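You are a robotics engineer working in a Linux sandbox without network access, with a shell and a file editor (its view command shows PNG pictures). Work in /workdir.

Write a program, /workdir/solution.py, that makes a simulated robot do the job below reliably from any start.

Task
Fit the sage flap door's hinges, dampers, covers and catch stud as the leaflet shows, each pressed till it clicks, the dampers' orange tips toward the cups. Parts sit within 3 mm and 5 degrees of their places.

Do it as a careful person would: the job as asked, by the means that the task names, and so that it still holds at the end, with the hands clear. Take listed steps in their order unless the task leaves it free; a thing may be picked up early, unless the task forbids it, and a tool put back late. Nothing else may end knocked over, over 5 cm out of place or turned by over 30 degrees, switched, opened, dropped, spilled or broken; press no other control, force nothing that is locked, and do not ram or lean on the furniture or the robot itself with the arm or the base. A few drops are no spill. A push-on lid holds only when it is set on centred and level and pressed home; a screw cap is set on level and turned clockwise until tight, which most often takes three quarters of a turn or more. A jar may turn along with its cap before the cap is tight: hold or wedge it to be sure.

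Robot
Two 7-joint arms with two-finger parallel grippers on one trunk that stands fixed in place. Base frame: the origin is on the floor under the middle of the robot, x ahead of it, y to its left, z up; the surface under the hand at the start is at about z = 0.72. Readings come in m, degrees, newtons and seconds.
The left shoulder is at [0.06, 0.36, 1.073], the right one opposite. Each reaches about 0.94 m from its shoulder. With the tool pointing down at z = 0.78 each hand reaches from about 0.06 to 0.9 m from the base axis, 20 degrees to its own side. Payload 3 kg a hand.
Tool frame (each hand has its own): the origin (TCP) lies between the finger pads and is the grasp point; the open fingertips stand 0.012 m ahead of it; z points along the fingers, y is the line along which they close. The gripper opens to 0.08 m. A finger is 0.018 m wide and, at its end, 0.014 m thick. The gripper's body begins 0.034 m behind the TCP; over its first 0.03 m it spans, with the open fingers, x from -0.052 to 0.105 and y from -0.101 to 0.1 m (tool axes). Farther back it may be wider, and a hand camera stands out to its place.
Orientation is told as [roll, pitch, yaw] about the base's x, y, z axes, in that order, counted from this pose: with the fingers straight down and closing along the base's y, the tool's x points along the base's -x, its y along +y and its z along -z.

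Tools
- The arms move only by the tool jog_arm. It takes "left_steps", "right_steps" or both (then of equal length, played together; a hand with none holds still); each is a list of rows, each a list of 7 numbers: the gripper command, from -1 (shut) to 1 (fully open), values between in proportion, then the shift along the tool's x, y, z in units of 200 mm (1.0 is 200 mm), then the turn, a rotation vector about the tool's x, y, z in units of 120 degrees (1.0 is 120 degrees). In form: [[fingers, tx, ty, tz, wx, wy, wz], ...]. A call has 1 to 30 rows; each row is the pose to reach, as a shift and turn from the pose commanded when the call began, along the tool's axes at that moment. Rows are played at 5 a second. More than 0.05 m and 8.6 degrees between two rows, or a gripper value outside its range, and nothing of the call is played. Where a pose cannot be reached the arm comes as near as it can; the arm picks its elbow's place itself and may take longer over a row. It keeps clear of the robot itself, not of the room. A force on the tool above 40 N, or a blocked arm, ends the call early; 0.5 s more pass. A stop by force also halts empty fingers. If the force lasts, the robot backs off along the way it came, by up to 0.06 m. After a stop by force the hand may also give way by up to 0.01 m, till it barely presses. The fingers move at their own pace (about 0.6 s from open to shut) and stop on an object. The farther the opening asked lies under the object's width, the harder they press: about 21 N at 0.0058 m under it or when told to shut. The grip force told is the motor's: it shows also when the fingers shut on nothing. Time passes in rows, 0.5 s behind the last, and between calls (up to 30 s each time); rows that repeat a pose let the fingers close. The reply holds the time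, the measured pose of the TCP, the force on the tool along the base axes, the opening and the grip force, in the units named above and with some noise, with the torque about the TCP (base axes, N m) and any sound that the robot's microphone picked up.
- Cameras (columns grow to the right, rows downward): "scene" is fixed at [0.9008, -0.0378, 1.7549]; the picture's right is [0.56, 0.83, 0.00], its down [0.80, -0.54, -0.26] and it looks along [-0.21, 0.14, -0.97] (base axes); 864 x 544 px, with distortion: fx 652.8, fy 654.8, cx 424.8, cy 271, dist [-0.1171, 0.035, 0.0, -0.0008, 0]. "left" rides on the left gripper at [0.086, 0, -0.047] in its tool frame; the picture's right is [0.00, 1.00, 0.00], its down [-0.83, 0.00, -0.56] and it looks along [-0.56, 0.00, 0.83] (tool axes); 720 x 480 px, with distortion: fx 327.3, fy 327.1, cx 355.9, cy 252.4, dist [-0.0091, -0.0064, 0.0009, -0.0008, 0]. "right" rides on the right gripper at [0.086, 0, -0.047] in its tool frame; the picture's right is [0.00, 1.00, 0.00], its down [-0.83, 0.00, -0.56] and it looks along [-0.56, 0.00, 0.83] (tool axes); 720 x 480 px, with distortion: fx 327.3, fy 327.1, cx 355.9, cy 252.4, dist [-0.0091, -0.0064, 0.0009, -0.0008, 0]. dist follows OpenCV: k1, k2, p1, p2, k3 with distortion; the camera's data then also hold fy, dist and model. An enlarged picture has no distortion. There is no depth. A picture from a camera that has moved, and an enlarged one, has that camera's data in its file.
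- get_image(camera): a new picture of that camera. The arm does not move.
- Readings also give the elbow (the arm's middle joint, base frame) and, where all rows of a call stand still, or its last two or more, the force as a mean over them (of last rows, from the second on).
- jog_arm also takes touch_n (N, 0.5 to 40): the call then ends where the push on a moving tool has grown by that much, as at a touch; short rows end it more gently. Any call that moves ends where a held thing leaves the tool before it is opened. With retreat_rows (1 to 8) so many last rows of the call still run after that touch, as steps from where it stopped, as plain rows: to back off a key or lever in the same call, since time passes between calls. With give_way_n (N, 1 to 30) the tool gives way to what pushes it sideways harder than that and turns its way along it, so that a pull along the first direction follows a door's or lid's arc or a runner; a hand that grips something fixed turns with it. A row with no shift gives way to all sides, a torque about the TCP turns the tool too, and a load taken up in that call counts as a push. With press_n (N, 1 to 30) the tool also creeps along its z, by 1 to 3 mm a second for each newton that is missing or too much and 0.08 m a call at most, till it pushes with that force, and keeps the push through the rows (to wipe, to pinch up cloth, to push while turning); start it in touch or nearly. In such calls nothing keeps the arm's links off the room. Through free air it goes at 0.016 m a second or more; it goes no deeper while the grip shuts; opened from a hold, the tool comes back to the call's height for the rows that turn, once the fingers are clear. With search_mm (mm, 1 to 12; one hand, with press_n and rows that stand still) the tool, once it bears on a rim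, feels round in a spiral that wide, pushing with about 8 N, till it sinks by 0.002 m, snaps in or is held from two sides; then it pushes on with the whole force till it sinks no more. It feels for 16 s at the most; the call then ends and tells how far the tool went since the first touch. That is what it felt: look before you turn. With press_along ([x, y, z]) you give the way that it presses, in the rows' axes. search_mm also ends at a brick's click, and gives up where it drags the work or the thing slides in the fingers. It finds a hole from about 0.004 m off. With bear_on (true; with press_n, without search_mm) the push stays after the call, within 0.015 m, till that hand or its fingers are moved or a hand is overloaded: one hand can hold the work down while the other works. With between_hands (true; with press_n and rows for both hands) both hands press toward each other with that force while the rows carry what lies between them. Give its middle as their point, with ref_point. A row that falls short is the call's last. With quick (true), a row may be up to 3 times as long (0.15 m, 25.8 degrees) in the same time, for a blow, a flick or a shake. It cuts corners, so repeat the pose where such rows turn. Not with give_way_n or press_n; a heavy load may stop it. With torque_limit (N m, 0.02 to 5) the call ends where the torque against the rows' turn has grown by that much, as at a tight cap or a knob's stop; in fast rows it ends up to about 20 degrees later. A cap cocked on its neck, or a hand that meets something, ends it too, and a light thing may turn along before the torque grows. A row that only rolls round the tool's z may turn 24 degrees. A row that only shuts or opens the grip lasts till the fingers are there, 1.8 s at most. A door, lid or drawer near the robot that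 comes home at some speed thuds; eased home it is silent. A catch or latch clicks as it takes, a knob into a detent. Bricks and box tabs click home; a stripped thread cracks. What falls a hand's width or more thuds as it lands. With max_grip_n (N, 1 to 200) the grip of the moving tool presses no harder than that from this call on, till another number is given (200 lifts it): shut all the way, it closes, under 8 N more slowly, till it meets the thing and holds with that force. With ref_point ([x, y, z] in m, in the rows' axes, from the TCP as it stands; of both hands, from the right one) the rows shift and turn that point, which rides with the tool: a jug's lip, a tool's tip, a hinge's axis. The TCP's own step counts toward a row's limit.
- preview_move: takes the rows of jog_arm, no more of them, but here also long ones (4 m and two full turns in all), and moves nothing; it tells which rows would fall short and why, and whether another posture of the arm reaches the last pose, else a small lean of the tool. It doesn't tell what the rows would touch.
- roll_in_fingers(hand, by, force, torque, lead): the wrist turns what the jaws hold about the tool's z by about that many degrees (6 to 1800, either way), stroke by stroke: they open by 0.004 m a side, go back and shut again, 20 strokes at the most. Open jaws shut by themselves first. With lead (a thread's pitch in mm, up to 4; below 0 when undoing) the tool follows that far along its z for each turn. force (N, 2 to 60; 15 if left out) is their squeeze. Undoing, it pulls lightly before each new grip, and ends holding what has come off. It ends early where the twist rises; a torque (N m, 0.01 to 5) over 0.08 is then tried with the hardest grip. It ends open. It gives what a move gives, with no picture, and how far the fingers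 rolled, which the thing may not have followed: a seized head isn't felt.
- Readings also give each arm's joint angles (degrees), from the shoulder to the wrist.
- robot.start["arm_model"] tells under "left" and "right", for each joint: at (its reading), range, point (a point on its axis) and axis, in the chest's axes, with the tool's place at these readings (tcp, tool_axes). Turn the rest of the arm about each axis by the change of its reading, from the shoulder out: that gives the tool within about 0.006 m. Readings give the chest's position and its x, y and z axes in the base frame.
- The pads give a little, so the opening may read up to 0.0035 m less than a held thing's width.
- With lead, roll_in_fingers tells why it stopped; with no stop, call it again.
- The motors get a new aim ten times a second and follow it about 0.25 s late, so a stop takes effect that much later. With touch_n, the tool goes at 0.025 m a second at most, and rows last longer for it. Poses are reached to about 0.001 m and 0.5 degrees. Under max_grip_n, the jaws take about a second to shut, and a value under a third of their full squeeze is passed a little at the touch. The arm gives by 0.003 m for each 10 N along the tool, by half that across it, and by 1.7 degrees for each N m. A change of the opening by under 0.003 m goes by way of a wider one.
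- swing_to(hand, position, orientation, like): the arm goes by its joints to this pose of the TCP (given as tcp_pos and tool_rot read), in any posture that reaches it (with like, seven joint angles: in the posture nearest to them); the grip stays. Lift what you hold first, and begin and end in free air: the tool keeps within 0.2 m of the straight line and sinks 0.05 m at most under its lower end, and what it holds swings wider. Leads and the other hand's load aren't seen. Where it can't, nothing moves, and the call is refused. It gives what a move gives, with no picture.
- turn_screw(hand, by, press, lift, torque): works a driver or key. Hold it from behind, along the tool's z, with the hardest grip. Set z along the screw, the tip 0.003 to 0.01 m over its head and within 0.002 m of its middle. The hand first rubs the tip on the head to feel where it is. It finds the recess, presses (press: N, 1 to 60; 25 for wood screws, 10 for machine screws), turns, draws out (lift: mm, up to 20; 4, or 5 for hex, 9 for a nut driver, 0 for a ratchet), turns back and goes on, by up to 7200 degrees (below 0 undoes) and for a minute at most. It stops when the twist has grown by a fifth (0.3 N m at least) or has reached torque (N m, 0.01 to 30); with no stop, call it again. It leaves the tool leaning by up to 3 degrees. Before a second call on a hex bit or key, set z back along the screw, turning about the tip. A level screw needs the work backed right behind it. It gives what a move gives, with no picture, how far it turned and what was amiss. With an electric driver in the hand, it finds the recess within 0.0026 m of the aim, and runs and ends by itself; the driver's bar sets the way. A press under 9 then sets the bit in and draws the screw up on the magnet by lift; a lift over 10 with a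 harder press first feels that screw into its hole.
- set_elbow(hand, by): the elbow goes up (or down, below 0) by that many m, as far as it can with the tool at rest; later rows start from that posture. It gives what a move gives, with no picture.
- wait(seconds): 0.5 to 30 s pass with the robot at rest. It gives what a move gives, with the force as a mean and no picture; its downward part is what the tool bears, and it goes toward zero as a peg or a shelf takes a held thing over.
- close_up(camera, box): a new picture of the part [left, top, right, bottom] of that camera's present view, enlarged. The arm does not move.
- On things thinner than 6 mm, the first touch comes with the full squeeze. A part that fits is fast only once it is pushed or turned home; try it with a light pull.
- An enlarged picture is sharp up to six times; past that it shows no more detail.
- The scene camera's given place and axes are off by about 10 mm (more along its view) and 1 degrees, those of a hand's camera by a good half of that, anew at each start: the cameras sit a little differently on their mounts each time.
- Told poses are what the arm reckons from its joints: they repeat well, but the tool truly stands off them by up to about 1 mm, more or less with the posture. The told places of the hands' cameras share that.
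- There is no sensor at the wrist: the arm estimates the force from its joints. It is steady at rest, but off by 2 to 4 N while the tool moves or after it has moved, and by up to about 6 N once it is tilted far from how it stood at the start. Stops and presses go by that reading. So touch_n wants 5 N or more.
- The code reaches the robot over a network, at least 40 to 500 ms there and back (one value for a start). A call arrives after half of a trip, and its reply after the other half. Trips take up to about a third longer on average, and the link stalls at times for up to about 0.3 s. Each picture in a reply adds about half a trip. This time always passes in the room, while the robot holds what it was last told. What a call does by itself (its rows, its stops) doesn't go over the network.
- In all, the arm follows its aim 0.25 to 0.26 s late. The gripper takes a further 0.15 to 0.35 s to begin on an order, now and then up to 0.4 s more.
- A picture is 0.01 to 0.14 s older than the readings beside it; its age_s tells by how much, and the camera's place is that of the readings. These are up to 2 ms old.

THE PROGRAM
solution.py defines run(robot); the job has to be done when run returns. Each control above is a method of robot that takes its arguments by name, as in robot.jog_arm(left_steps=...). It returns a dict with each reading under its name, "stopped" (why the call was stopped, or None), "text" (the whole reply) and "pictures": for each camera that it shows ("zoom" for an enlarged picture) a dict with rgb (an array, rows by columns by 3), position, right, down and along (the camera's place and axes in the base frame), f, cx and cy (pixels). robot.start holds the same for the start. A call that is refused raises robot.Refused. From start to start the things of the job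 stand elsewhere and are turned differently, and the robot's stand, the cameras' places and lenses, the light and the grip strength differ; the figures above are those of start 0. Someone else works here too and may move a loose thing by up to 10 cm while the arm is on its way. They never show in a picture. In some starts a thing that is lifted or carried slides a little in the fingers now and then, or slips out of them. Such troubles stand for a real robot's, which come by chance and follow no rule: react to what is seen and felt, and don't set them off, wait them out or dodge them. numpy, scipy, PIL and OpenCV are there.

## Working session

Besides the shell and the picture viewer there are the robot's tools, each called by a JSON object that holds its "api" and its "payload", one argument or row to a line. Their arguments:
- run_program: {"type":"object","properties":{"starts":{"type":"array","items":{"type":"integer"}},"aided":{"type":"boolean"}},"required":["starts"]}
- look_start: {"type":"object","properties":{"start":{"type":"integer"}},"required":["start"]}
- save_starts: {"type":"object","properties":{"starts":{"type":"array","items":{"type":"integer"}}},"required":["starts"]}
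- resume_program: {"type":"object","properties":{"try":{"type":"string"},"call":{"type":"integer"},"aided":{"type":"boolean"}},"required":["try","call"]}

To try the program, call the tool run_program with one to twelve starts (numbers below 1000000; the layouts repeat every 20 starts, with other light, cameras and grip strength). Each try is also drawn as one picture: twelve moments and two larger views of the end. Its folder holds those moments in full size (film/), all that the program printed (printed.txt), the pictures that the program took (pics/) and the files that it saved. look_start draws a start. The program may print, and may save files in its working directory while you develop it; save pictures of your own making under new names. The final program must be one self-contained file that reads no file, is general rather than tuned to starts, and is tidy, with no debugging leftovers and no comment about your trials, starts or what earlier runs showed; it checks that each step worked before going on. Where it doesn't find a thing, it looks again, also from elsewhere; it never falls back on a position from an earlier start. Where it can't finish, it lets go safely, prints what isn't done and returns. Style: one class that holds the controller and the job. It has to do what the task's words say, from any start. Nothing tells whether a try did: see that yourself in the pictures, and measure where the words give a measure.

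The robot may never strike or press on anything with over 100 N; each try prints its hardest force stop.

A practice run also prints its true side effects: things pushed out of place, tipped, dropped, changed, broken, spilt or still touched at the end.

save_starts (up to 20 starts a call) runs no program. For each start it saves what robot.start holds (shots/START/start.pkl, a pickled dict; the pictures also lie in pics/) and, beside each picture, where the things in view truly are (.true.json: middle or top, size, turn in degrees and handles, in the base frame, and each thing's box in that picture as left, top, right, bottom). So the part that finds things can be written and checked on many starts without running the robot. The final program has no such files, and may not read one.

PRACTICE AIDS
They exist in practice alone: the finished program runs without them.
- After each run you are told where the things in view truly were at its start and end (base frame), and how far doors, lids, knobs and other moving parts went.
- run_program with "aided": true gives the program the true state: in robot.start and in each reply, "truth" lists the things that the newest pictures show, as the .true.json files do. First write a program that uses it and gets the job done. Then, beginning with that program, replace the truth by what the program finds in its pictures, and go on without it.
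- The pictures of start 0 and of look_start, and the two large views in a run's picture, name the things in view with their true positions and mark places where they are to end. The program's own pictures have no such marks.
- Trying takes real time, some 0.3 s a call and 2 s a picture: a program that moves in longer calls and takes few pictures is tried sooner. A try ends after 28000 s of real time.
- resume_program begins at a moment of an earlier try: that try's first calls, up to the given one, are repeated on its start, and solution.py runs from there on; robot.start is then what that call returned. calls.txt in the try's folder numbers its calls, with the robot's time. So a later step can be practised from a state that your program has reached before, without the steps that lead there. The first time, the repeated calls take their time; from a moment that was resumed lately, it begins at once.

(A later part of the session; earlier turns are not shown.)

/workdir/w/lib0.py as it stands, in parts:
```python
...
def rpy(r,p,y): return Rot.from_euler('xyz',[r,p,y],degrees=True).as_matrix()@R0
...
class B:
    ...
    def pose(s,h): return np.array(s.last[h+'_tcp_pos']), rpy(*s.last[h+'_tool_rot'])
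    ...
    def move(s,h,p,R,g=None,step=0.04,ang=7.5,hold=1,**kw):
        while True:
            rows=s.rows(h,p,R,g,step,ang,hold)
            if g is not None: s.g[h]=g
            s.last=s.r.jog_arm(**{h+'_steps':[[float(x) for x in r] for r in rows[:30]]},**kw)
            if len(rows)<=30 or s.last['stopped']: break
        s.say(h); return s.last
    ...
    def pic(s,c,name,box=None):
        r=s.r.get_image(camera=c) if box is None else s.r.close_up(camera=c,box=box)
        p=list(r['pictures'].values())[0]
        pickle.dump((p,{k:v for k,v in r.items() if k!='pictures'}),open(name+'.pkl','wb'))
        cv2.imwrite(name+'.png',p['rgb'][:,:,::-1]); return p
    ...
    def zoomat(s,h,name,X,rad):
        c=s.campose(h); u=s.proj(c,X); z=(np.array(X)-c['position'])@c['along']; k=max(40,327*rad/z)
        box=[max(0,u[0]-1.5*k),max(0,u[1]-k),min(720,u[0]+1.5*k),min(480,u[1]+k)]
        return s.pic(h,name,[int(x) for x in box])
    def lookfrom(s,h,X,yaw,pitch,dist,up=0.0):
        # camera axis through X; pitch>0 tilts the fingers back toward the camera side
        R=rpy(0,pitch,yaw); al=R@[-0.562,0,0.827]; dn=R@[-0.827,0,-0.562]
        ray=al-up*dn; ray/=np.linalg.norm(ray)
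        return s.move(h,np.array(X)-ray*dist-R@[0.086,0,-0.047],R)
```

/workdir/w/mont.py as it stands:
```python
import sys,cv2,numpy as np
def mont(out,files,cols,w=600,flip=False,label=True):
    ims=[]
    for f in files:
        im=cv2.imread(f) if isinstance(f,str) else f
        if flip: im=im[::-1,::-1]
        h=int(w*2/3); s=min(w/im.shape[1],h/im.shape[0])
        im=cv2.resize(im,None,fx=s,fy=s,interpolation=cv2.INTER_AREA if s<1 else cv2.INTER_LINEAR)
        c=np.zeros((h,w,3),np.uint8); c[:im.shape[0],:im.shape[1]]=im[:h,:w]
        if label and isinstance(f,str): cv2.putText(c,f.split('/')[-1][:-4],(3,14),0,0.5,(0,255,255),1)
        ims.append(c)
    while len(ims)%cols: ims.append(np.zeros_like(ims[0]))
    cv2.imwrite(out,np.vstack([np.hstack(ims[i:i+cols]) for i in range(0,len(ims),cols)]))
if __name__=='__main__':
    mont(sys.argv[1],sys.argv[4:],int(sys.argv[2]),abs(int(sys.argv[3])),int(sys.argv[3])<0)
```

View /workdir/w/a.png

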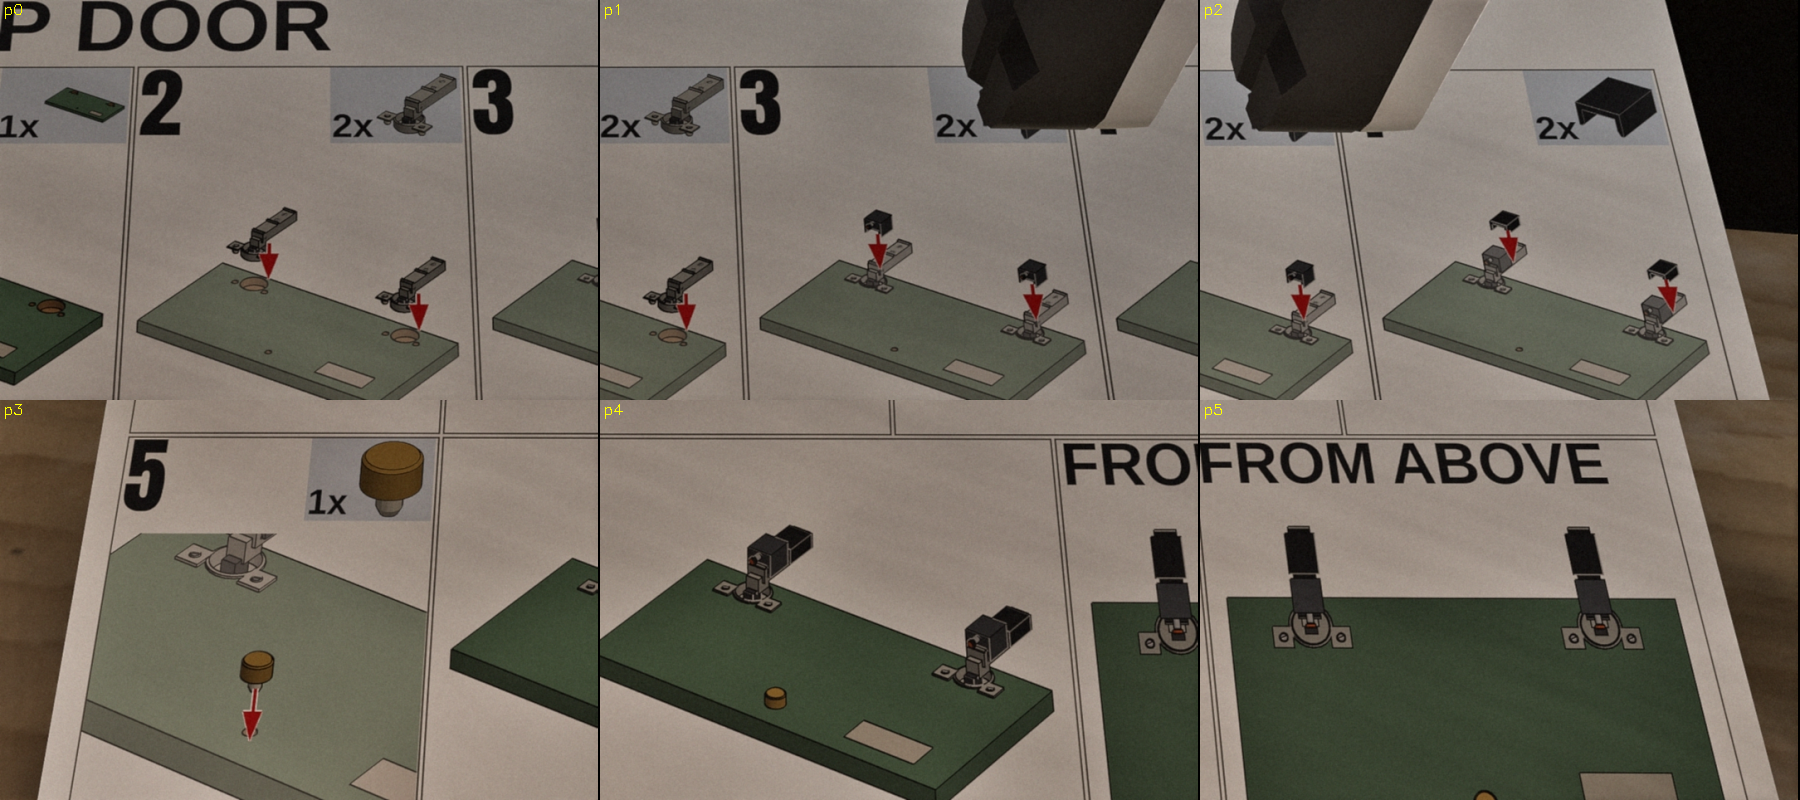

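View /workdir/w/b.png

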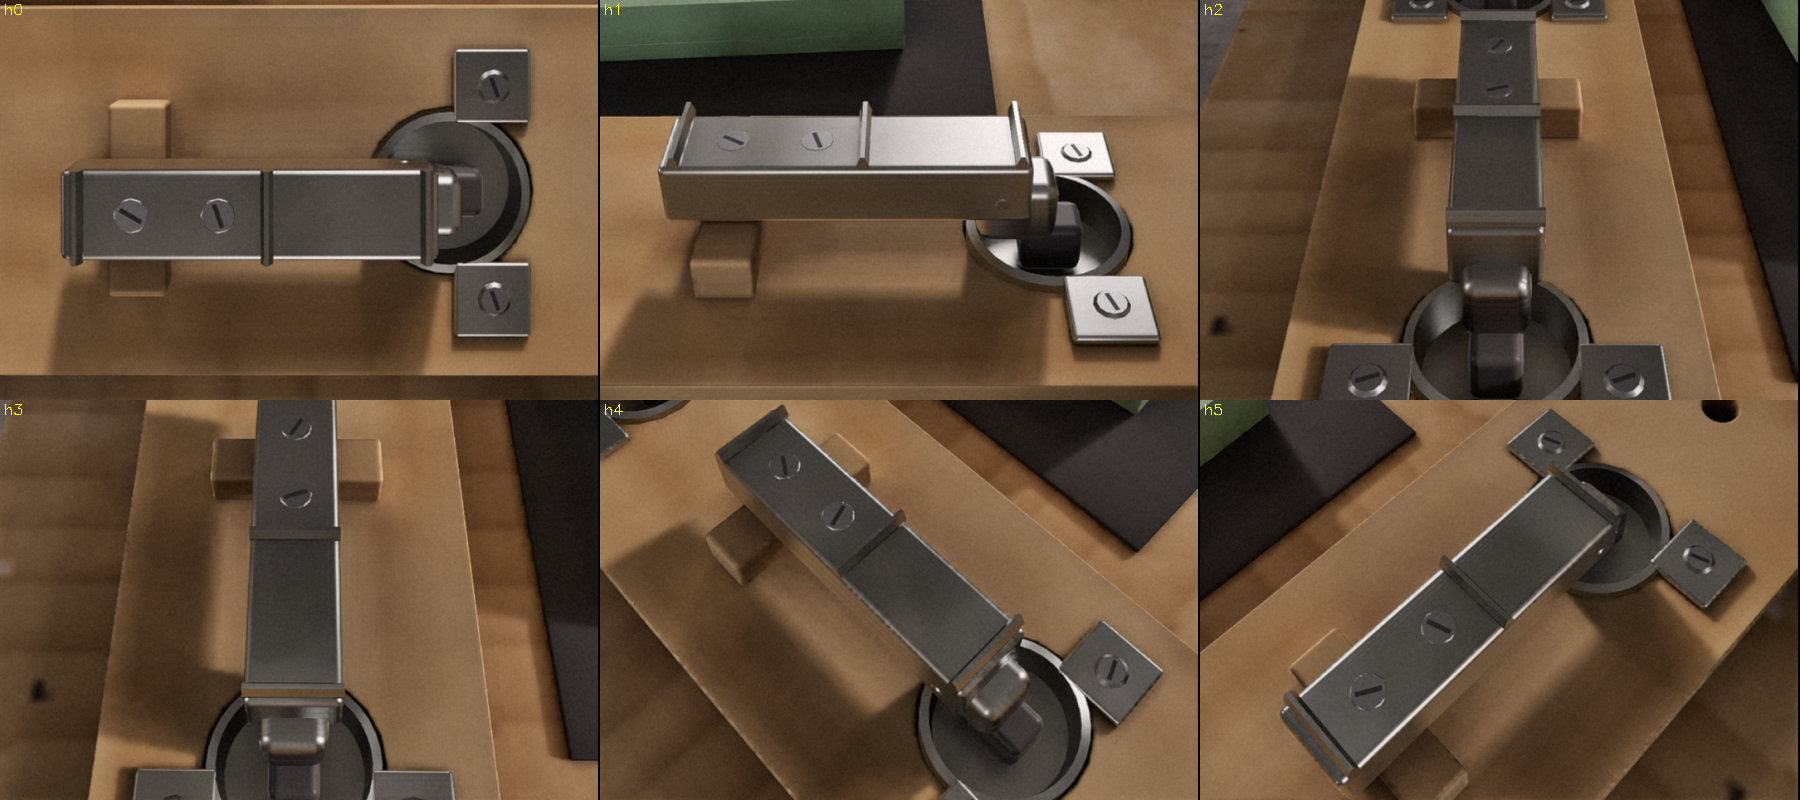

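View /workdir/w/c.png

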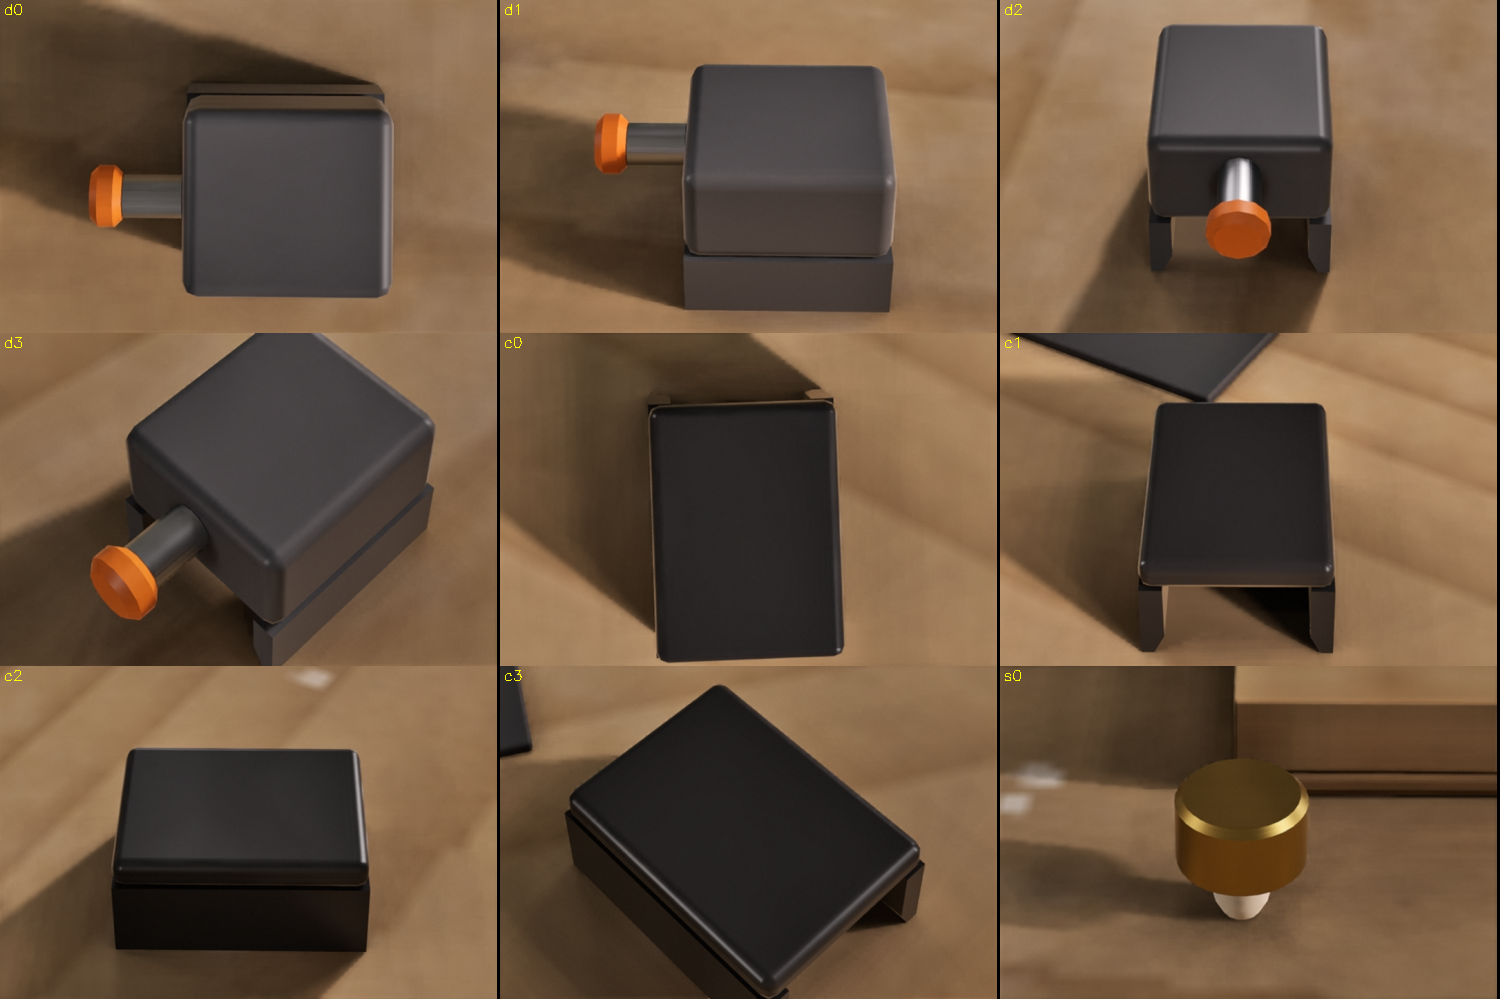

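```bash
cd /workdir && cat w/lib0.py > solution.py; cat >> solution.py <<'EOF'
def run(robot):
    b=B(robot)
    c=np.array([0.725,0,0.741]); a=np.radians(-41); ex=np.array([np.cos(a),np.sin(a),0]); ey=np.array([-ex[1],ex[0],0])
    b.move('right',[0.4,-0.45,1.05],rpy(0,0,0))
    for h in ['left','right']:
        X=c-0.115*ex+0.06*ey
        for k,(yaw,pitch,d) in enumerate([(45,0,0.18),(0,0,0.30),(-45,0,0.16),(-100,0,0.18),(-45,25,0.22),(45,-20,0.2),(110,0,0.2)]):
            b.lookfrom(h,X,yaw,pitch,d,0.2); b.move(h,*b.pose(h))
            b.zoomat(h,'%s_c%d'%(h,k),X,0.05)
        for k,(X,yaw) in enumerate([(c+0.115*ex+0.06*ey,0),(c+0.115*ex+0.06*ey,-45),(c-0.065*ey,-45),(c-0.065*ey,45)]):
            b.lookfrom(h,X,yaw,0,0.2,0.2); b.move(h,*b.pose(h))
            b.zoomat(h,'%s_e%d'%(h,k),X,0.05)
        b.lookfrom(h,c,45,20,0.33,0.2); b.move(h,*b.pose(h))
        b.pic(h,h+'_all',[0,0,720,480]); b.pic(h,h+'_allraw')
        if h=='left': b.move('left',[0.4,0.45,1.05],rpy(0,0,0))
    # fingers
    b.move('right',[0.62,-0.08,0.80],rpy(0,0,-45))
    for g in [1,-0.4,-1]:
        b.move('right',*b.pose('right'),g=g,hold=4)
        b.pic('right','f_%d'%(g*10),[140,190,575,480] if g==1 else [250,320,490,480])
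    b.move('right',[0.62,-0.08,0.85],rpy(0,0,0),g=-0.4)
    X=np.array([0.62,-0.08,0.86])
    b.lookfrom('left',X,-90,-50,0.22,0.2); b.zoomat('left','g0',X,0.05)
    b.move('right',[0.62,-0.08,0.85],rpy(0,0,-90)); b.zoomat('left','g1',X,0.05); b.pic('left','g2')
EOF
```

```text
(no output)
```

{"api": "run_program", "payload": {
  "starts": [0]
}}

```text
start 0: the program ran to its end; ended at 139 s after 89 calls; force stops 0; side effects: none; picture: runs/004_start0/film.png
truly, at the start (base frame, m): sage flap door middle [0.725, 0.0, 0.731], turned -41.0 degrees; press-in hinge middle [0.464, 0.117, 0.746], turned -45.0 degrees; soft-close damper middle [0.555, -0.079, 0.731], turned -133.0 degrees; arm cover middle [0.451, -0.039, 0.727], turned -19.0 degrees; press-in hinge middle [0.556, 0.209, 0.746], turned -45.0 degrees; soft-close damper middle [0.584, -0.149, 0.731], turned -127.0 degrees; arm cover middle [0.76, -0.252, 0.727], turned -15.0 degrees; catch stud middle [0.347, 0.055, 0.73], turned -108.0 degrees
truly, at the end (base frame, m): sage flap door middle [0.725, 0.0, 0.731], turned -41.0 degrees; press-in hinge middle [0.464, 0.117, 0.746], turned -45.0 degrees; soft-close damper middle [0.555, -0.079, 0.731], turned -133.0 degrees; arm cover middle [0.451, -0.039, 0.727], turned -19.0 degrees; press-in hinge middle [0.556, 0.209, 0.746], turned -45.0 degrees; soft-close damper middle [0.584, -0.149, 0.731], turned -127.0 degrees; arm cover middle [0.76, -0.252, 0.727], turned -15.0 degrees; flap door leaflet middle [0.938, 0.234, 0.794], turned -36.0 degrees; surge cartridge middle [1.011, -0.255, 0.732], turned -45.0 degrees
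op None {} []
t78.7 right [0.675, 0.1055, 0.8597] [0.0, -0.3, -100.1] F [1.1, 1.5, -0.8] w 0.0801 0.1 stop None {} []
t82.2 right [0.7187, 0.0765, 0.8792] [-1.0, 22.5, -50.5] F [0.0, 0.8, -1.2] w 0.0801 0.1 stop None {} []
t83.4 right [0.7184, 0.0768, 0.8792] [-1.0, 22.5, -50.5] F [-0.7, 0.3, -0.7] w 0.0801 0.2 stop None {} []
t87.7 right [0.6498, 0.093, 0.8735] [0.0, -20.1, 44.7] F [0.3, -1.0, -1.4] w 0.0801 0.0 stop None {} []
t88.9 right [0.6498, 0.0931, 0.8735] [0.0, -20.1, 45.2] F [1.1, -1.0, -2.0] w 0.0801 0.1 stop None {} []
t92.5 right [0.6749, 0.1281, 0.8771] [0.1, -0.1, 110.0] F [1.2, 0.0, -1.4] w 0.0801 0.1 stop None {} []
t93.7 right [0.6749, 0.1283, 0.8774] [0.0, -0.2, 109.9] F [0.4, -0.1, -0.1] w 0.0801 0.0 stop None {} []
t96.5 right [0.7466, 0.0637, 0.8783] [-0.2, 0.1, 66.0] F [0.4, 0.4, 0.6] w 0.0801 0.0 stop None {} []
t97.7 right [0.7466, 0.0638, 0.8784] [-0.2, 0.1, 66.0] F [0.1, 0.5, 0.1] w 0.0801 0.1 stop None {} []
t99.2 right [0.7496, 0.0587, 0.8783] [0.1, 0.0, 61.0] F [0.6, 1.1, -1.0] w 0.0801 0.1 stop None {} []
t100.5 right [0.7497, 0.0586, 0.8782] [0.1, 0.0, 61.1] F [0.7, 0.4, -0.4] w 0.0801 0.1 stop None {} []
t105.0 right [0.6886, -0.0552, 0.8789] [0.2, 0.1, -44.8] F [1.2, -1.7, 0.0] w 0.0801 0.0 stop None {} []
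t106.2 right [0.6887, -0.0552, 0.8787] [0.2, 0.1, -44.7] F [0.7, -0.8, -1.1] w 0.0801 0.2 stop None {} []
t110.1 right [0.6881, -0.0435, 0.8779] [-0.4, 0.3, 44.7] F [-0.1, 0.4, -0.7] w 0.0801 0.1 stop None {} []
t111.3 right [0.688, -0.0434, 0.8777] [-0.4, 0.3, 44.6] F [0.6, -0.3, -1.2] w 0.0801 0.1 stop None {} []
t113.7 right [0.7282, 0.0003, 0.947] [0.0, 11.5, 45.2] F [1.1, 1.6, -1.2] w 0.0801 0.0 stop None {} []
t114.9 right [0.7281, 0.0005, 0.9471] [0.1, 11.5, 45.2] F [0.7, 1.5, -1.0] w 0.0801 0.1 stop None {} []
t119.7 right [0.6199, -0.08, 0.8004] [0.1, 0.2, -45.0] F [0.8, 0.7, 0.4] w 0.0801 0.1 stop None {} []
t121.5 right [0.62, -0.0801, 0.8004] [0.1, 0.2, -44.9] F [1.0, 0.6, -0.1] w 0.0801 0.0 stop None {} []
t124.2 right [0.62, -0.08, 0.8004] [0.1, 0.2, -45.3] F [1.0, 0.2, -1.1] w 0.0244 0.1 stop None {} []
t126.9 right [0.62, -0.08, 0.8004] [0.1, 0.2, -45.3] F [1.3, 1.0, -0.8] w 0.0 15.3 stop None {} []
t129.8 right [0.62, -0.0801, 0.8499] [-0.3, -0.1, 0.4] F [1.2, 1.3, -1.3] w 0.0241 0.0 stop None {} []
t133.9 left [0.6193, 0.039, 0.9586] [-0.1, -49.9, -90.0] F [0.8, 4.3, 1.8] w 0.0801 0.1 stop None {} []
t138.0 right [0.62, -0.0793, 0.8497] [0.0, 0.1, -90.3] F [0.8, 0.6, -2.0] w 0.0241 0.1 stop None {} []
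```

```bash
cd /workdir && R=runs/004_start0; python3 - <<'EOF'
import pickle
for n in ['right_c4','right_c6','right_e0','right_e1','right_all','left_c4','left_e0']:
    p,r=pickle.load(open(f'runs/004_start0/{n}.pkl','rb')); print(n,r.get('right_joint angles'),r.get('left_joint angles'),r['text'][:100].replace('\n',' '), p['f'])
EOF
grep -n left $R/printed.txt | awk 'NR%2==0' | cut -c1-70 | head -14
python3 w/mont.py w/a.png 3 -600 $R/left_c0.png $R/left_c2.png $R/left_e2.png $R/left_all.png $R/f_10.png $R/f_-4.png $R/f_-10.png $R/g0.png $R/g1.png
```

```text
right_c4 None None 3.06 times; it has an f, cx and cy of its own 1002.8
right_c6 None None 2.86 times; it has an f, cx and cy of its own 934.6
right_e0 None None 2.49 times; it has an f, cx and cy of its own 815.5
right_e1 None None 2.63 times; it has an f, cx and cy of its own 860.2
right_all None None 0.96 times; it has an f, cx and cy of its own 312.7
left_c4 None None 3.13 times; it has an f, cx and cy of its own 1025.7
left_e0 None None 3.03 times; it has an f, cx and cy of its own 990.2
3:t6.1 left [0.6883, 0.1325, 0.8598] [-0.2, 0.1, 45.0] F [-0.3, 2.4, 0
5:t10.2 left [0.6477, 0.1198, 0.9707] [0.2, 0.0, 0.1] F [-0.2, 0.8, -1
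7:t14.3 left [0.6939, 0.1044, 0.8413] [0.1, 0.1, -45.0] F [-0.2, 0.9, 
9:t18.6 left [0.675, 0.1047, 0.8599] [0.2, -0.2, -100.0] F [-1.4, 1.0,
11:t23.3 left [0.7212, 0.0749, 0.8811] [-0.5, 24.3, -47.3] F [-0.9, 0.
13:t29.0 left [0.6501, 0.0935, 0.8729] [-0.1, -20.0, 45.0] F [-0.7, 1.
15:t33.7 left [0.6752, 0.1278, 0.8776] [0.3, -0.1, 110.2] F [-1.1, 0.0
17:t38.4 left [0.7942, 0.0245, 0.8791] [0.1, -0.4, 37.6] F [-1.2, 1.4,
19:t41.2 left [0.7941, 0.0237, 0.8789] [0.1, -0.4, 36.6] F [1.3, 0.4, 
21:t46.1 left [0.6885, -0.0546, 0.8789] [-0.3, -0.1, -45.0] F [0.4, 1.
23:t51.5 left [0.6878, -0.043, 0.8776] [-0.1, -0.3, 44.9] F [-0.2, 1.6
25:t55.0 left [0.756, 0.0319, 0.9929] [0.1, 19.3, 45.1] F [1.0, 1.5, 1
56:t133.9 left [0.6193, 0.039, 0.9586] [-0.1, -49.9, -90.0] F [0.8, 4.
```

View /workdir/w/a.png

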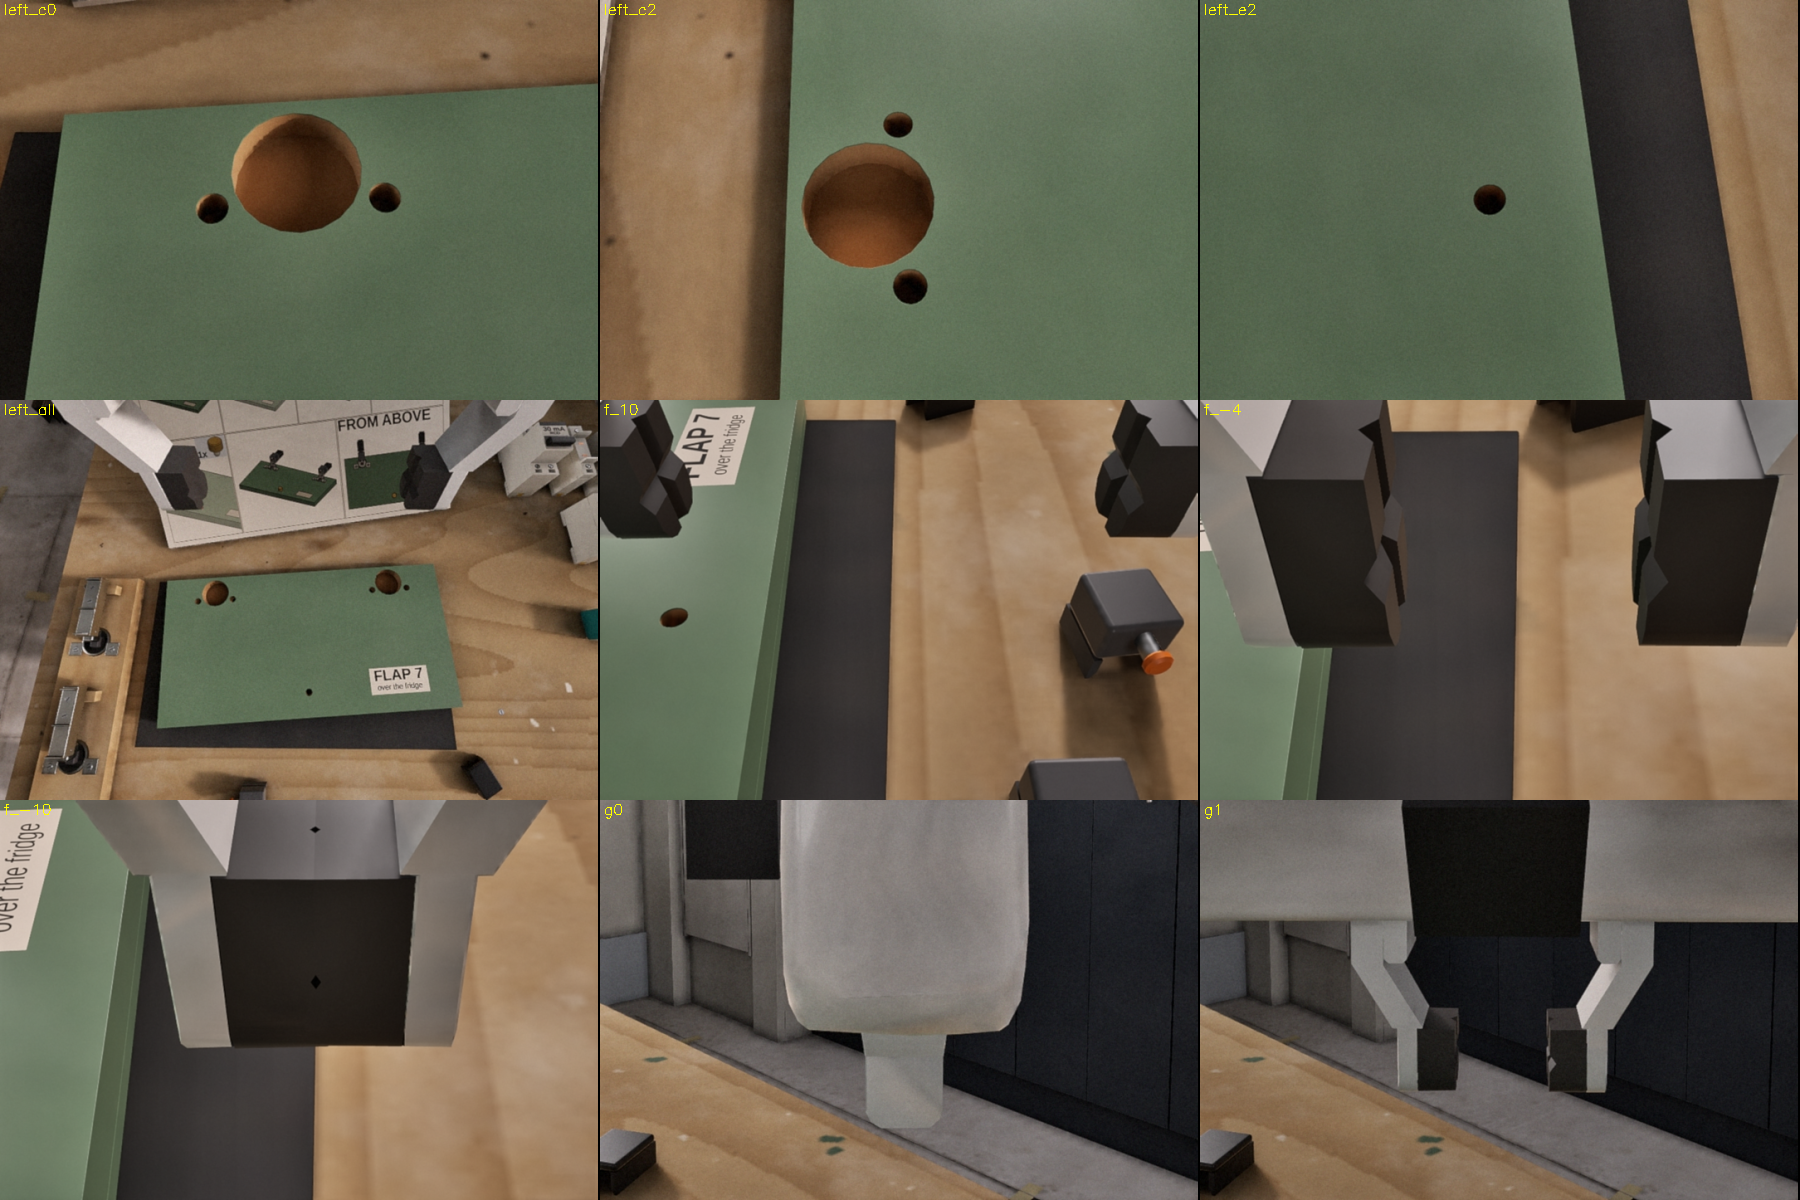

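```bash
cd /workdir && cat > w/cal0.py <<'EOF'
import pickle,numpy as np,cv2,glob
from scipy.optimize import least_squares
from scipy.ndimage import map_coordinates,gaussian_filter
from scipy.spatial.transform import Rotation as Rot
def load(f):
    p,_=pickle.load(open(f,'rb'))
    R=np.array([p['right'],p['down'],p['along']]).T; u,_,vt=np.linalg.svd(R); p['R']=u@vt
    return p
def proj(p,c,X):
    R=p['R']@Rot.from_rotvec(c[3:]).as_matrix(); t=p['position']+p['R']@c[:3]
    d=(X-t)@R
    return np.stack([p['cx']+p['f']*d[...,0]/d[...,2],p['cy']+p['f']*d[...,1]/d[...,2]],-1),d[...,2]
def door(g):
    cx,cy,cr,dx,dy,dr,sy,sr,L,W=g
    P=[];T=[]
    def circ(x,y,r,n):
        a=np.arange(n)*2*np.pi/n
        P.append(np.stack([x+r*np.cos(a),y+r*np.sin(a),0*a],1));T.append(np.stack([-np.sin(a),np.cos(a),0*a],1))
    for s in(-1,1):
        circ(s*cx,cy,cr,60)
        for k in(-1,1): circ(s*cx+k*dx,cy-dy,dr,24)
    circ(0,sy,sr,24)
    return np.vstack(P),np.vstack(T)
if __name__=='__main__':
  for h in ['left','right']:
    V=[load(f) for f in sorted(glob.glob(f'runs/004_start0/{h}_[ce]?.pkl'))]
    for p in V:
        im=p['rgb'].astype(np.float32); p['e']=gaussian_filter(im[...,1]-im[...,0],0.8)
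        m=((im[...,1]-im[...,0])/(im.sum(2)+10)>0.02).astype(np.uint8)
        cs,hi=cv2.findContours(m,cv2.RETR_CCOMP,cv2.CHAIN_APPROX_NONE)
        p['ell']=[cv2.fitEllipse(c) for c,x in zip(cs,hi[0]) if x[3]>=0 and cv2.contourArea(c)>200]
    g0=np.array([0.12,0.0675,0.0178,0.0225,0.0095,0.0043,-0.055,0.0042,0.36,0.18])
    x=np.r_[np.zeros(6),0.725,0,0.741,0,0,np.radians(-41),g0]
    def world(x,P): return P@Rot.from_rotvec(x[9:12]).as_matrix().T+x[6:9]
    def cen(g): return np.array([[s*g[0]+k*g[3],g[1]-abs(k)*g[4],0] for s in(-1,1) for k in(-1,0,1)]+[[0,g[6],0]])
    obs=[]
    for p in V:
        u,z=proj(p,x[:6],world(x,cen(g0)))
        for e in p['ell']:
            big=max(e[1])>0.02*p['f']/0.3
            big=max(e[1])/p['f']*np.median(z)>0.02
            d=np.linalg.norm(u-e[0],axis=1)+1e3*(np.isin(np.arange(7),[1,4])!=big); i=d.argmin()
            if d[i]<90: obs.append((p,i,np.array(e[0])))
    def r1(x): return np.r_[np.concatenate([proj(p,x[:6],world(x,cen(x[12:])[i]))[0]-u for p,i,u in obs]),(x[12:]-g0)*100]
    x=least_squares(r1,x,loss='soft_l1',x_scale='jac').x
    for L in (8,4,3):
        P,T=door(x[12:]); obs=[]
        for p in V:
            u,z=proj(p,x[:6],world(x,P)); t=proj(p,x[:6],world(x,P+1e-4*T))[0]-u; t/=np.linalg.norm(t,axis=1)[:,None]; n=np.stack([-t[:,1],t[:,0]],1)
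            ok=np.where((z>0)&(u[:,0]>10)&(u[:,0]<p['e'].shape[1]-10)&(u[:,1]>10)&(u[:,1]<p['e'].shape[0]-10))[0]
            s=np.arange(-L,L+.1,.25); q=u[ok,None]+s[None,:,None]*n[ok,None]
            pr=np.abs(np.gradient(map_coordinates(p['e'],[q[...,1],q[...,0]],order=3),axis=1))
            obs.append((p,ok,u[ok]+s[pr.argmax(1)][:,None]*n[ok],n[ok]))
        def r2(x,per=False):
            P=world(x,door(x[12:])[0]); r=[((proj(p,x[:6],P[ok])[0]-q)*n).sum(1)/p['f']*200 for p,ok,q,n in obs]
            return r if per else np.r_[np.concatenate(r),(x[12:]-g0)*10]
        x=least_squares(r2,x,loss='soft_l1',f_scale=0.2,x_scale='jac').x
    np.set_printoptions(precision=3,suppress=True,linewidth=150)
    print(h,x[:3]*1e3,np.degrees(x[3:6]),x[6:9]*1e3,np.degrees(x[9:12]),x[12:]*1e3); print(np.array([np.sqrt(np.mean(r**2)) if len(r) else -1 for r in r2(x,True)]))
    np.save(f'w/cal0_{h}.npy',x)
EOF
python3 w/cal0.py
```

```text
left [-0.914  1.4   -6.711] [0.129 0.431 0.006] [721.672  -1.312 740.739] [ -0.145   0.049 -40.952] [114.803  71.591  17.37   22.688   9.44    4.089 -59.088   4.08  360.    180.   ]
[0.188 0.069 0.114 0.129 0.114 0.116 0.123 0.098 0.09  0.073 0.072]
right [-1.86   0.703 12.283] [0.31  0.111 0.001] [724.052  -2.499 740.561] [ -0.092   0.056 -40.95 ] [115.077  71.574  17.453  22.806   9.486   4.118 -59.079   4.126 360.    180.   ]
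[0.164 0.148 0.194 0.174 0.115 0.216 0.122 0.114 0.115 0.058 0.056]
```

```bash
cd /workdir && cat > w/reach.py <<'EOF'
import json,numpy as np
import matplotlib
EOF
python3 w/reach.py; cat > w/reach.py <<'EOF'
import json,numpy as np
S={'L':np.array([0.06,0.36]),'R':np.array([0.06,-0.36])}
for i in range(20):
    t=json.load(open(f'shots/{i}/pics/000_scene.true.json'))['things']
    d=t[0]; a=np.radians(d['yaw']); ex=np.array([np.cos(a),np.sin(a)]); ey=np.array([-ex[1],ex[0]]); c=np.array(d['centre'][:2])
    o=[]
    for s in(-1,1):
        o.append(' '.join('%s %.3f/%.3f'%(k,np.linalg.norm(c+s*.115*ex+.085*ey-v),np.linalg.norm(c+s*.115*ex+.124*ey-v)) for k,v in S.items()))
    st=c-0.062*ey
    loc=[(x['name'].split()[-1][:2],int(1e3*(np.array(x['centre'][:2])-c)@ex),int(1e3*(np.array(x['centre'][:2])-c)@ey)) for x in t[1:8]]
    print(i,d['yaw'],' | '.join(o),'| stud %.3f'%min(np.linalg.norm(st-v) for v in S.values()),'parts max %.2f'%max(min(np.linalg.norm(np.array(x['centre'][:2])-v) for v in S.values()) for x in t[1:8]), ' '.join('%s(%d,%d)'%l for l in loc if abs(l[1])<260 and abs(l[2])<200))
EOF
python3 w/reach.py
```

```text
0 -41.0 L 0.671/0.687 R 0.807/0.846 | L 0.889/0.901 R 0.880/0.915 | stud 0.698 parts max 0.71 da(-76,-171) co(191,-167)
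1 -91.0 L 0.648/0.681 R 0.645/0.678 | L 0.797/0.824 R 0.548/0.586 | stud 0.459 parts max 0.52 co(205,-175) co(-183,-140)
2 -43.0 L 0.675/0.689 R 0.758/0.797 | L 0.896/0.907 R 0.835/0.869 | stud 0.652 parts max 0.70 hi(-251,-198) da(151,-197) co(-38,-176) da(198,-137) co(-188,-122) st(-106,-122)
3 -37.0 L 0.586/0.596 R 0.716/0.754 | L 0.812/0.819 R 0.793/0.828 | stud 0.610 parts max 0.57 co(-57,-172) hi(-256,93) da(-126,-165) co(121,-187) st(-5,-178)
4 -42.0 L 0.569/0.584 R 0.744/0.783 | L 0.787/0.798 R 0.793/0.830 | stud 0.618 parts max 0.55 hi(-258,-172) da(-87,-147) da(36,-160) co(125,-193) st(-35,-182)
5 -53.0 L 0.766/0.787 R 0.839/0.878 | L 0.969/0.986 R 0.890/0.927 | stud 0.715 parts max 0.58 hi(-124,-193) da(-212,-175)
6 146.0 L 0.862/0.867 R 0.674/0.646 | L 0.634/0.641 R 0.546/0.511 | stud 0.729 parts max 0.53 da(193,146) co(249,64) da(57,178) co(-17,185)
7 -46.0 L 0.640/0.660 R 0.825/0.863 | L 0.846/0.862 R 0.865/0.902 | stud 0.690 parts max 0.65 co(-52,-125) da(6,-150) co(169,-175) st(-103,-140)
8 -48.0 L 0.577/0.603 R 0.861/0.900 | L 0.767/0.787 R 0.866/0.905 | stud 0.599 parts max 0.52 hi(-256,-109) da(-120,-148) co(-48,-156) st(-257,137)
9 -100.0 L 0.719/0.754 R 0.650/0.682 | L 0.846/0.876 R 0.544/0.581 | stud 0.464 parts max 0.56 hi(-251,-120) da(-1,-198) co(-68,-194) st(62,-153)
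10 134.0 L 0.930/0.927 R 0.724/0.692 | L 0.702/0.698 R 0.625/0.587 | stud 0.801 parts max 0.64 da(225,154) hi(255,-37) da(-57,148) co(99,192)
11 -44.0 L 0.728/0.744 R 0.822/0.860 | L 0.944/0.956 R 0.898/0.933 | stud 0.716 parts max 0.68 da(-170,-193) co(-59,-138) co(93,-155)
12 135.0 L 0.737/0.732 R 0.663/0.626 | L 0.512/0.504 R 0.626/0.587 | stud 0.667 parts max 0.59 da(234,185) co(4,133) da(175,148) co(109,156) st(229,33)
13 -43.0 L 0.575/0.598 R 0.841/0.880 | L 0.778/0.795 R 0.870/0.907 | stud 0.620 parts max 0.66 da(-212,-142) co(-13,-150) da(135,-170) co(212,-176) st(-155,-167)
14 -44.0 L 0.562/0.579 R 0.759/0.798 | L 0.776/0.789 R 0.795/0.832 | stud 0.624 parts max 0.58 co(105,-189) da(168,-174) co(-33,-138) st(46,-166)
15 -51.0 L 0.605/0.623 R 0.715/0.754 | L 0.818/0.832 R 0.747/0.784 | stud 0.577 parts max 0.52 da(19,-175) co(81,-142) da(-117,-160) co(134,-162)
16 -51.0 L 0.684/0.704 R 0.775/0.814 | L 0.894/0.909 R 0.821/0.858 | stud 0.647 parts max 0.72 da(-14,-155) co(-158,-171) co(241,-89) st(76,-181)
17 90.0 L 0.721/0.703 R 0.365/0.327 | L 0.533/0.508 R 0.477/0.449 | stud 0.541 parts max 0.41 da(186,199) co(229,136) da(74,140)
18 -45.0 L 0.664/0.685 R 0.858/0.897 | L 0.868/0.885 R 0.903/0.940 | stud 0.710 parts max 0.78 co(-132,-188) co(236,-110) st(-213,66)
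19 -48.0 L 0.594/0.613 R 0.758/0.797 | L 0.805/0.819 R 0.790/0.827 | stud 0.620 parts max 0.54 da(16,-198) co(-20,-141) co(132,-184) st(-89,-152)Traceback (most recent call last):
  File "/workdir/w/reach.py", line 2, in <module>
    import matplotlib
ModuleNotFoundError: No module named 'matplotlib'
```

```bash
cd /workdir && cat >> w/lib0.py <<'EOF'
def dirv(deg): return np.array([np.cos(np.radians(deg)),np.sin(np.radians(deg)),0])
def truth(b,name,cam='scene'):
    r=b.r.get_image(camera=cam)
    t=[x for x in r['truth'] if name in x['name']]
    print('   TRUTH',[(x['name'][-6:],x['centre'],x['yaw'],x['tilt']) for x in t]); return t
EOF
cat w/lib0.py > solution.py; cat >> solution.py <<'EOF'
def run(robot):
    b=B(robot); h='right'
    c=np.array([0.725,0,0.741]); ex=dirv(-41); ey=dirv(49)
    b.move('left',[0.4,0.45,1.05],rpy(0,0,0))
    P=c+0.03*ex-0.05*ey; R=rpy(0,0,49)
    b.move(h,P+[0,0,0.04],R,g=0.5)
    b.move(h,P+[0,0,0.0],R,touch_n=6)
    p,_=b.pose(h)
    r=b.move(h,p,R,press_n=20,hold=4); print(r['text'])
    p,_=b.pose(h)
    r=b.move(h,p-0.04*ey,R,step=0.005,press_n=20); print(r['text'][:300])
    truth(b,'door')
    p,_=b.pose(h)
    r=b.move(h,p+0.07*ex,R,step=0.005,press_n=20)
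    truth(b,'door')
    p,_=b.pose(h)
    r=b.move(h,p,rpy(0,0,39),ang=1,press_n=20)
    truth(b,'door')
    p,R=b.pose(h)
    b.move(h,p+[0,0,0.1],R)
    truth(b,'door')
EOF
```

```text
(no output)
```

{"api": "run_program", "payload": {
  "starts": [0],
  "aided": true
}}

```text
start 0: the program ran to its end; ended at 20 s after 12 calls; force stops 1, the hardest at 40 N; side effects: none; picture: runs/005_start0/film.png
truly, at the start (base frame, m): sage flap door middle [0.725, 0.0, 0.731], turned -41.0 degrees; press-in hinge middle [0.464, 0.117, 0.746], turned -45.0 degrees; soft-close damper middle [0.555, -0.079, 0.731], turned -133.0 degrees; arm cover middle [0.451, -0.039, 0.727], turned -19.0 degrees; press-in hinge middle [0.556, 0.209, 0.746], turned -45.0 degrees; soft-close damper middle [0.584, -0.149, 0.731], turned -127.0 degrees; arm cover middle [0.76, -0.252, 0.727], turned -15.0 degrees; catch stud middle [0.347, 0.055, 0.73], turned -108.0 degrees
truly, at the end (base frame, m): sage flap door middle [0.725, 0.0, 0.731], turned -41.0 degrees; press-in hinge middle [0.464, 0.117, 0.746], turned -45.0 degrees; soft-close damper middle [0.555, -0.079, 0.731], turned -133.0 degrees; arm cover middle [0.451, -0.039, 0.727], turned -19.0 degrees; press-in hinge middle [0.556, 0.209, 0.746], turned -45.0 degrees; soft-close damper middle [0.584, -0.149, 0.731], turned -127.0 degrees; arm cover middle [0.76, -0.252, 0.727], turned -15.0 degrees; catch stud middle [0.347, 0.055, 0.73], turned -108.0 degrees; surge cartridge middle [1.011, -0.255, 0.732], turned -45.0 degrees; flap door leaflet middle [0.938, 0.234, 0.794], turned -36.0 degrees; yellow socket breaker middle [1.109, -0.17, 0.761], turned -45.0 degrees
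one {} []
t7.2 right [0.7151, -0.0574, 0.7533] [0.1, 0.0, 49.0] F [0.8, 0.9, 0.6] w 0.0599 0.3 stop stopped in row 1 (right hand): the force on the tool changed by as much as was asked; the commanded pose now lies on the row's line, as far along as the tool got {} []
t9.0 right [0.7152, -0.0574, 0.7533] [0.0, 0.0, 49.0] F [-10.6, -5.4, 20.9] w 0.0599 0.0 stop None {} []
time_s: 9.0
left_tcp_pos: [0.3988, 0.4499, 1.0499]
left_tool_rot: [0.0, 0.0, 0.0]
left_contact_force: [-0.4, 0.4, -0.1]
left_mean force: [-0.31, 0.59, 0.07]
left_wrist_torque: [0.13, 0.02, 0.03]
left_width: 0.0801
left_grasp_force: 0.0
left_joint angles: [-0.9, -35.1, -13.4, 154.6, -8.8, 60.1, -7.5]
left_elbow: [-0.056, 0.3769, 1.3782]
right_tcp_pos: [0.7152, -0.0574, 0.7533]
right_tool_rot: [0.0, 0.0, 49.0]
right_contact_force: [-10.6, -5.4, 20.9]
right_mean force: [-10.04, -5.04, 19.6]
right_wrist_torque: [-0.11, 0.13, 0.09]
right_width: 0.0599
right_grasp_force: 0.0
right_joint angles: [16.1, 57.1, 11.1, 79.5, -13.2, 44.6, -17.4]
right_elbow: [0.3529, -0.259, 1.1769]
right joints allow a turn about the tool's z of: [160.0, -210.0]
chest position: [-0.0006, -0.0001, 1.073]
chest axes: [[1.0, 0.0, 0.0007], [0.0, 1.0, 0.0001], [-0.0007, -0.0001, 1.0]]
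t11.8 right [0.694, -0.0816, 0.7533] [0.0, -1.0, 48.9] F [7.7, 11.6, 18.7] w 0.0599 0.0 stop None {} []
time_s: 11.8
left_tcp_pos: [0.3992, 0.4501, 1.0496]
left_tool_rot: [0.0, 0.0, 0.0]
left_contact_force: [-1.0, 1.6, -0.6]
left_wrist_torque: [-0.09, -0.21, 0.16]
left_width: 0.0801
left_grasp_force: 0.0
left_joint angles: [-0.9, -35.1, -13.4, 154.6, -8.8, 60.1, -7.5]
left_elbow: [-0.056, 0.3769, 1.37
   TRUTH [('p door', [0.725, 0.0, 0.731], -41.0, 0), ('eaflet', [0.938, 0.234, 0.794], -36.0, 0)]
t13.8 right [0.6967, -0.0849, 0.7532] [0.0, -0.7, 49.0] F [3.0, 0.2, 2.8] w 0.0602 0.8 stop stopped in row 4 (right hand): the force on the tool passed its limit at 40 N (the readings are from after the stop); the commanded pose is now the measured one {} []
   TRUTH [('p door', [0.725, 0.0, 0.731], -41.0, 0), ('eaflet', [0.938, 0.234, 0.794], -36.0, 0)]
t17.5 right [0.6988, -0.0839, 0.7531] [0.0, 0.0, 39.4] F [-4.9, -2.3, 18.7] w 0.0596 0.0 stop None {} []
   TRUTH [('p door', [0.725, 0.0, 0.731], -41.0, 0), ('eaflet', [0.938, 0.234, 0.794], -36.0, 0)]
t19.5 right [0.697, -0.0846, 0.8423] [0.0, 0.0, 38.9] F [0.9, -0.5, 0.0] w 0.0602 0.1 stop None {} []
   TRUTH [('p door', [0.725, 0.0, 0.731], -41.0, 0), ('eaflet', [0.938, 0.234, 0.794], -36.0, 0)]
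```

```bash
cd /workdir && cat w/lib0.py > solution.py; cat >> solution.py <<'EOF'
def run(robot):
    b=B(robot); h='right'
    c=np.array([0.725,0,0.741]); ex=dirv(-41); ey=dirv(49)
    b.move('left',[0.4,0.45,1.05],rpy(0,0,0))
    P=c+0.0*ex-0.105*ey; R=rpy(0,0,49)
    b.move(h,P+[0,0,0.05],R,g=0)
    b.move(h,P+[0,0,-0.002],R,touch_n=8)
    for k in range(5):
        p,_=b.pose(h)
        r=b.move(h,p+0.006*ey,R,step=0.002,touch_n=20,hold=0)
        truth(b,'door')
        if r['stopped']: break
    p,R=b.pose(h)
    b.move(h,p-0.01*ey,R)
    b.move(h,p-0.01*ey+[0,0,0.1],R)
    b.move(h,[0.4,-0.45,1.05],rpy(0,0,0))
    h='left'; R=rpy(0,0,49)
    P=c-0.115*ex+0.0685*ey+0.04*ex*0
    P=P-0.047*ey; R=rpy(0,0,-41)
    P=c-0.115*ex+0.0685*ey+0.0*ey
    b.move(h,P+[0,0,0.06],R,g=-1,hold=4)
    r=b.move(h,P+[0,0,0.004],R,touch_n=8)
    for k in range(8):
        p,_=b.pose(h)
        r=b.move(h,p+0.012*ex,R,step=0.003,touch_n=25,hold=0)
        truth(b,'door')
        if r['stopped']: break
    p,R=b.pose(h)
    b.move(h,p-0.002*ex,R)
    b.move(h,p-0.002*ex+[0,0,0.1],R)
EOF
```

```text
(no output)
```

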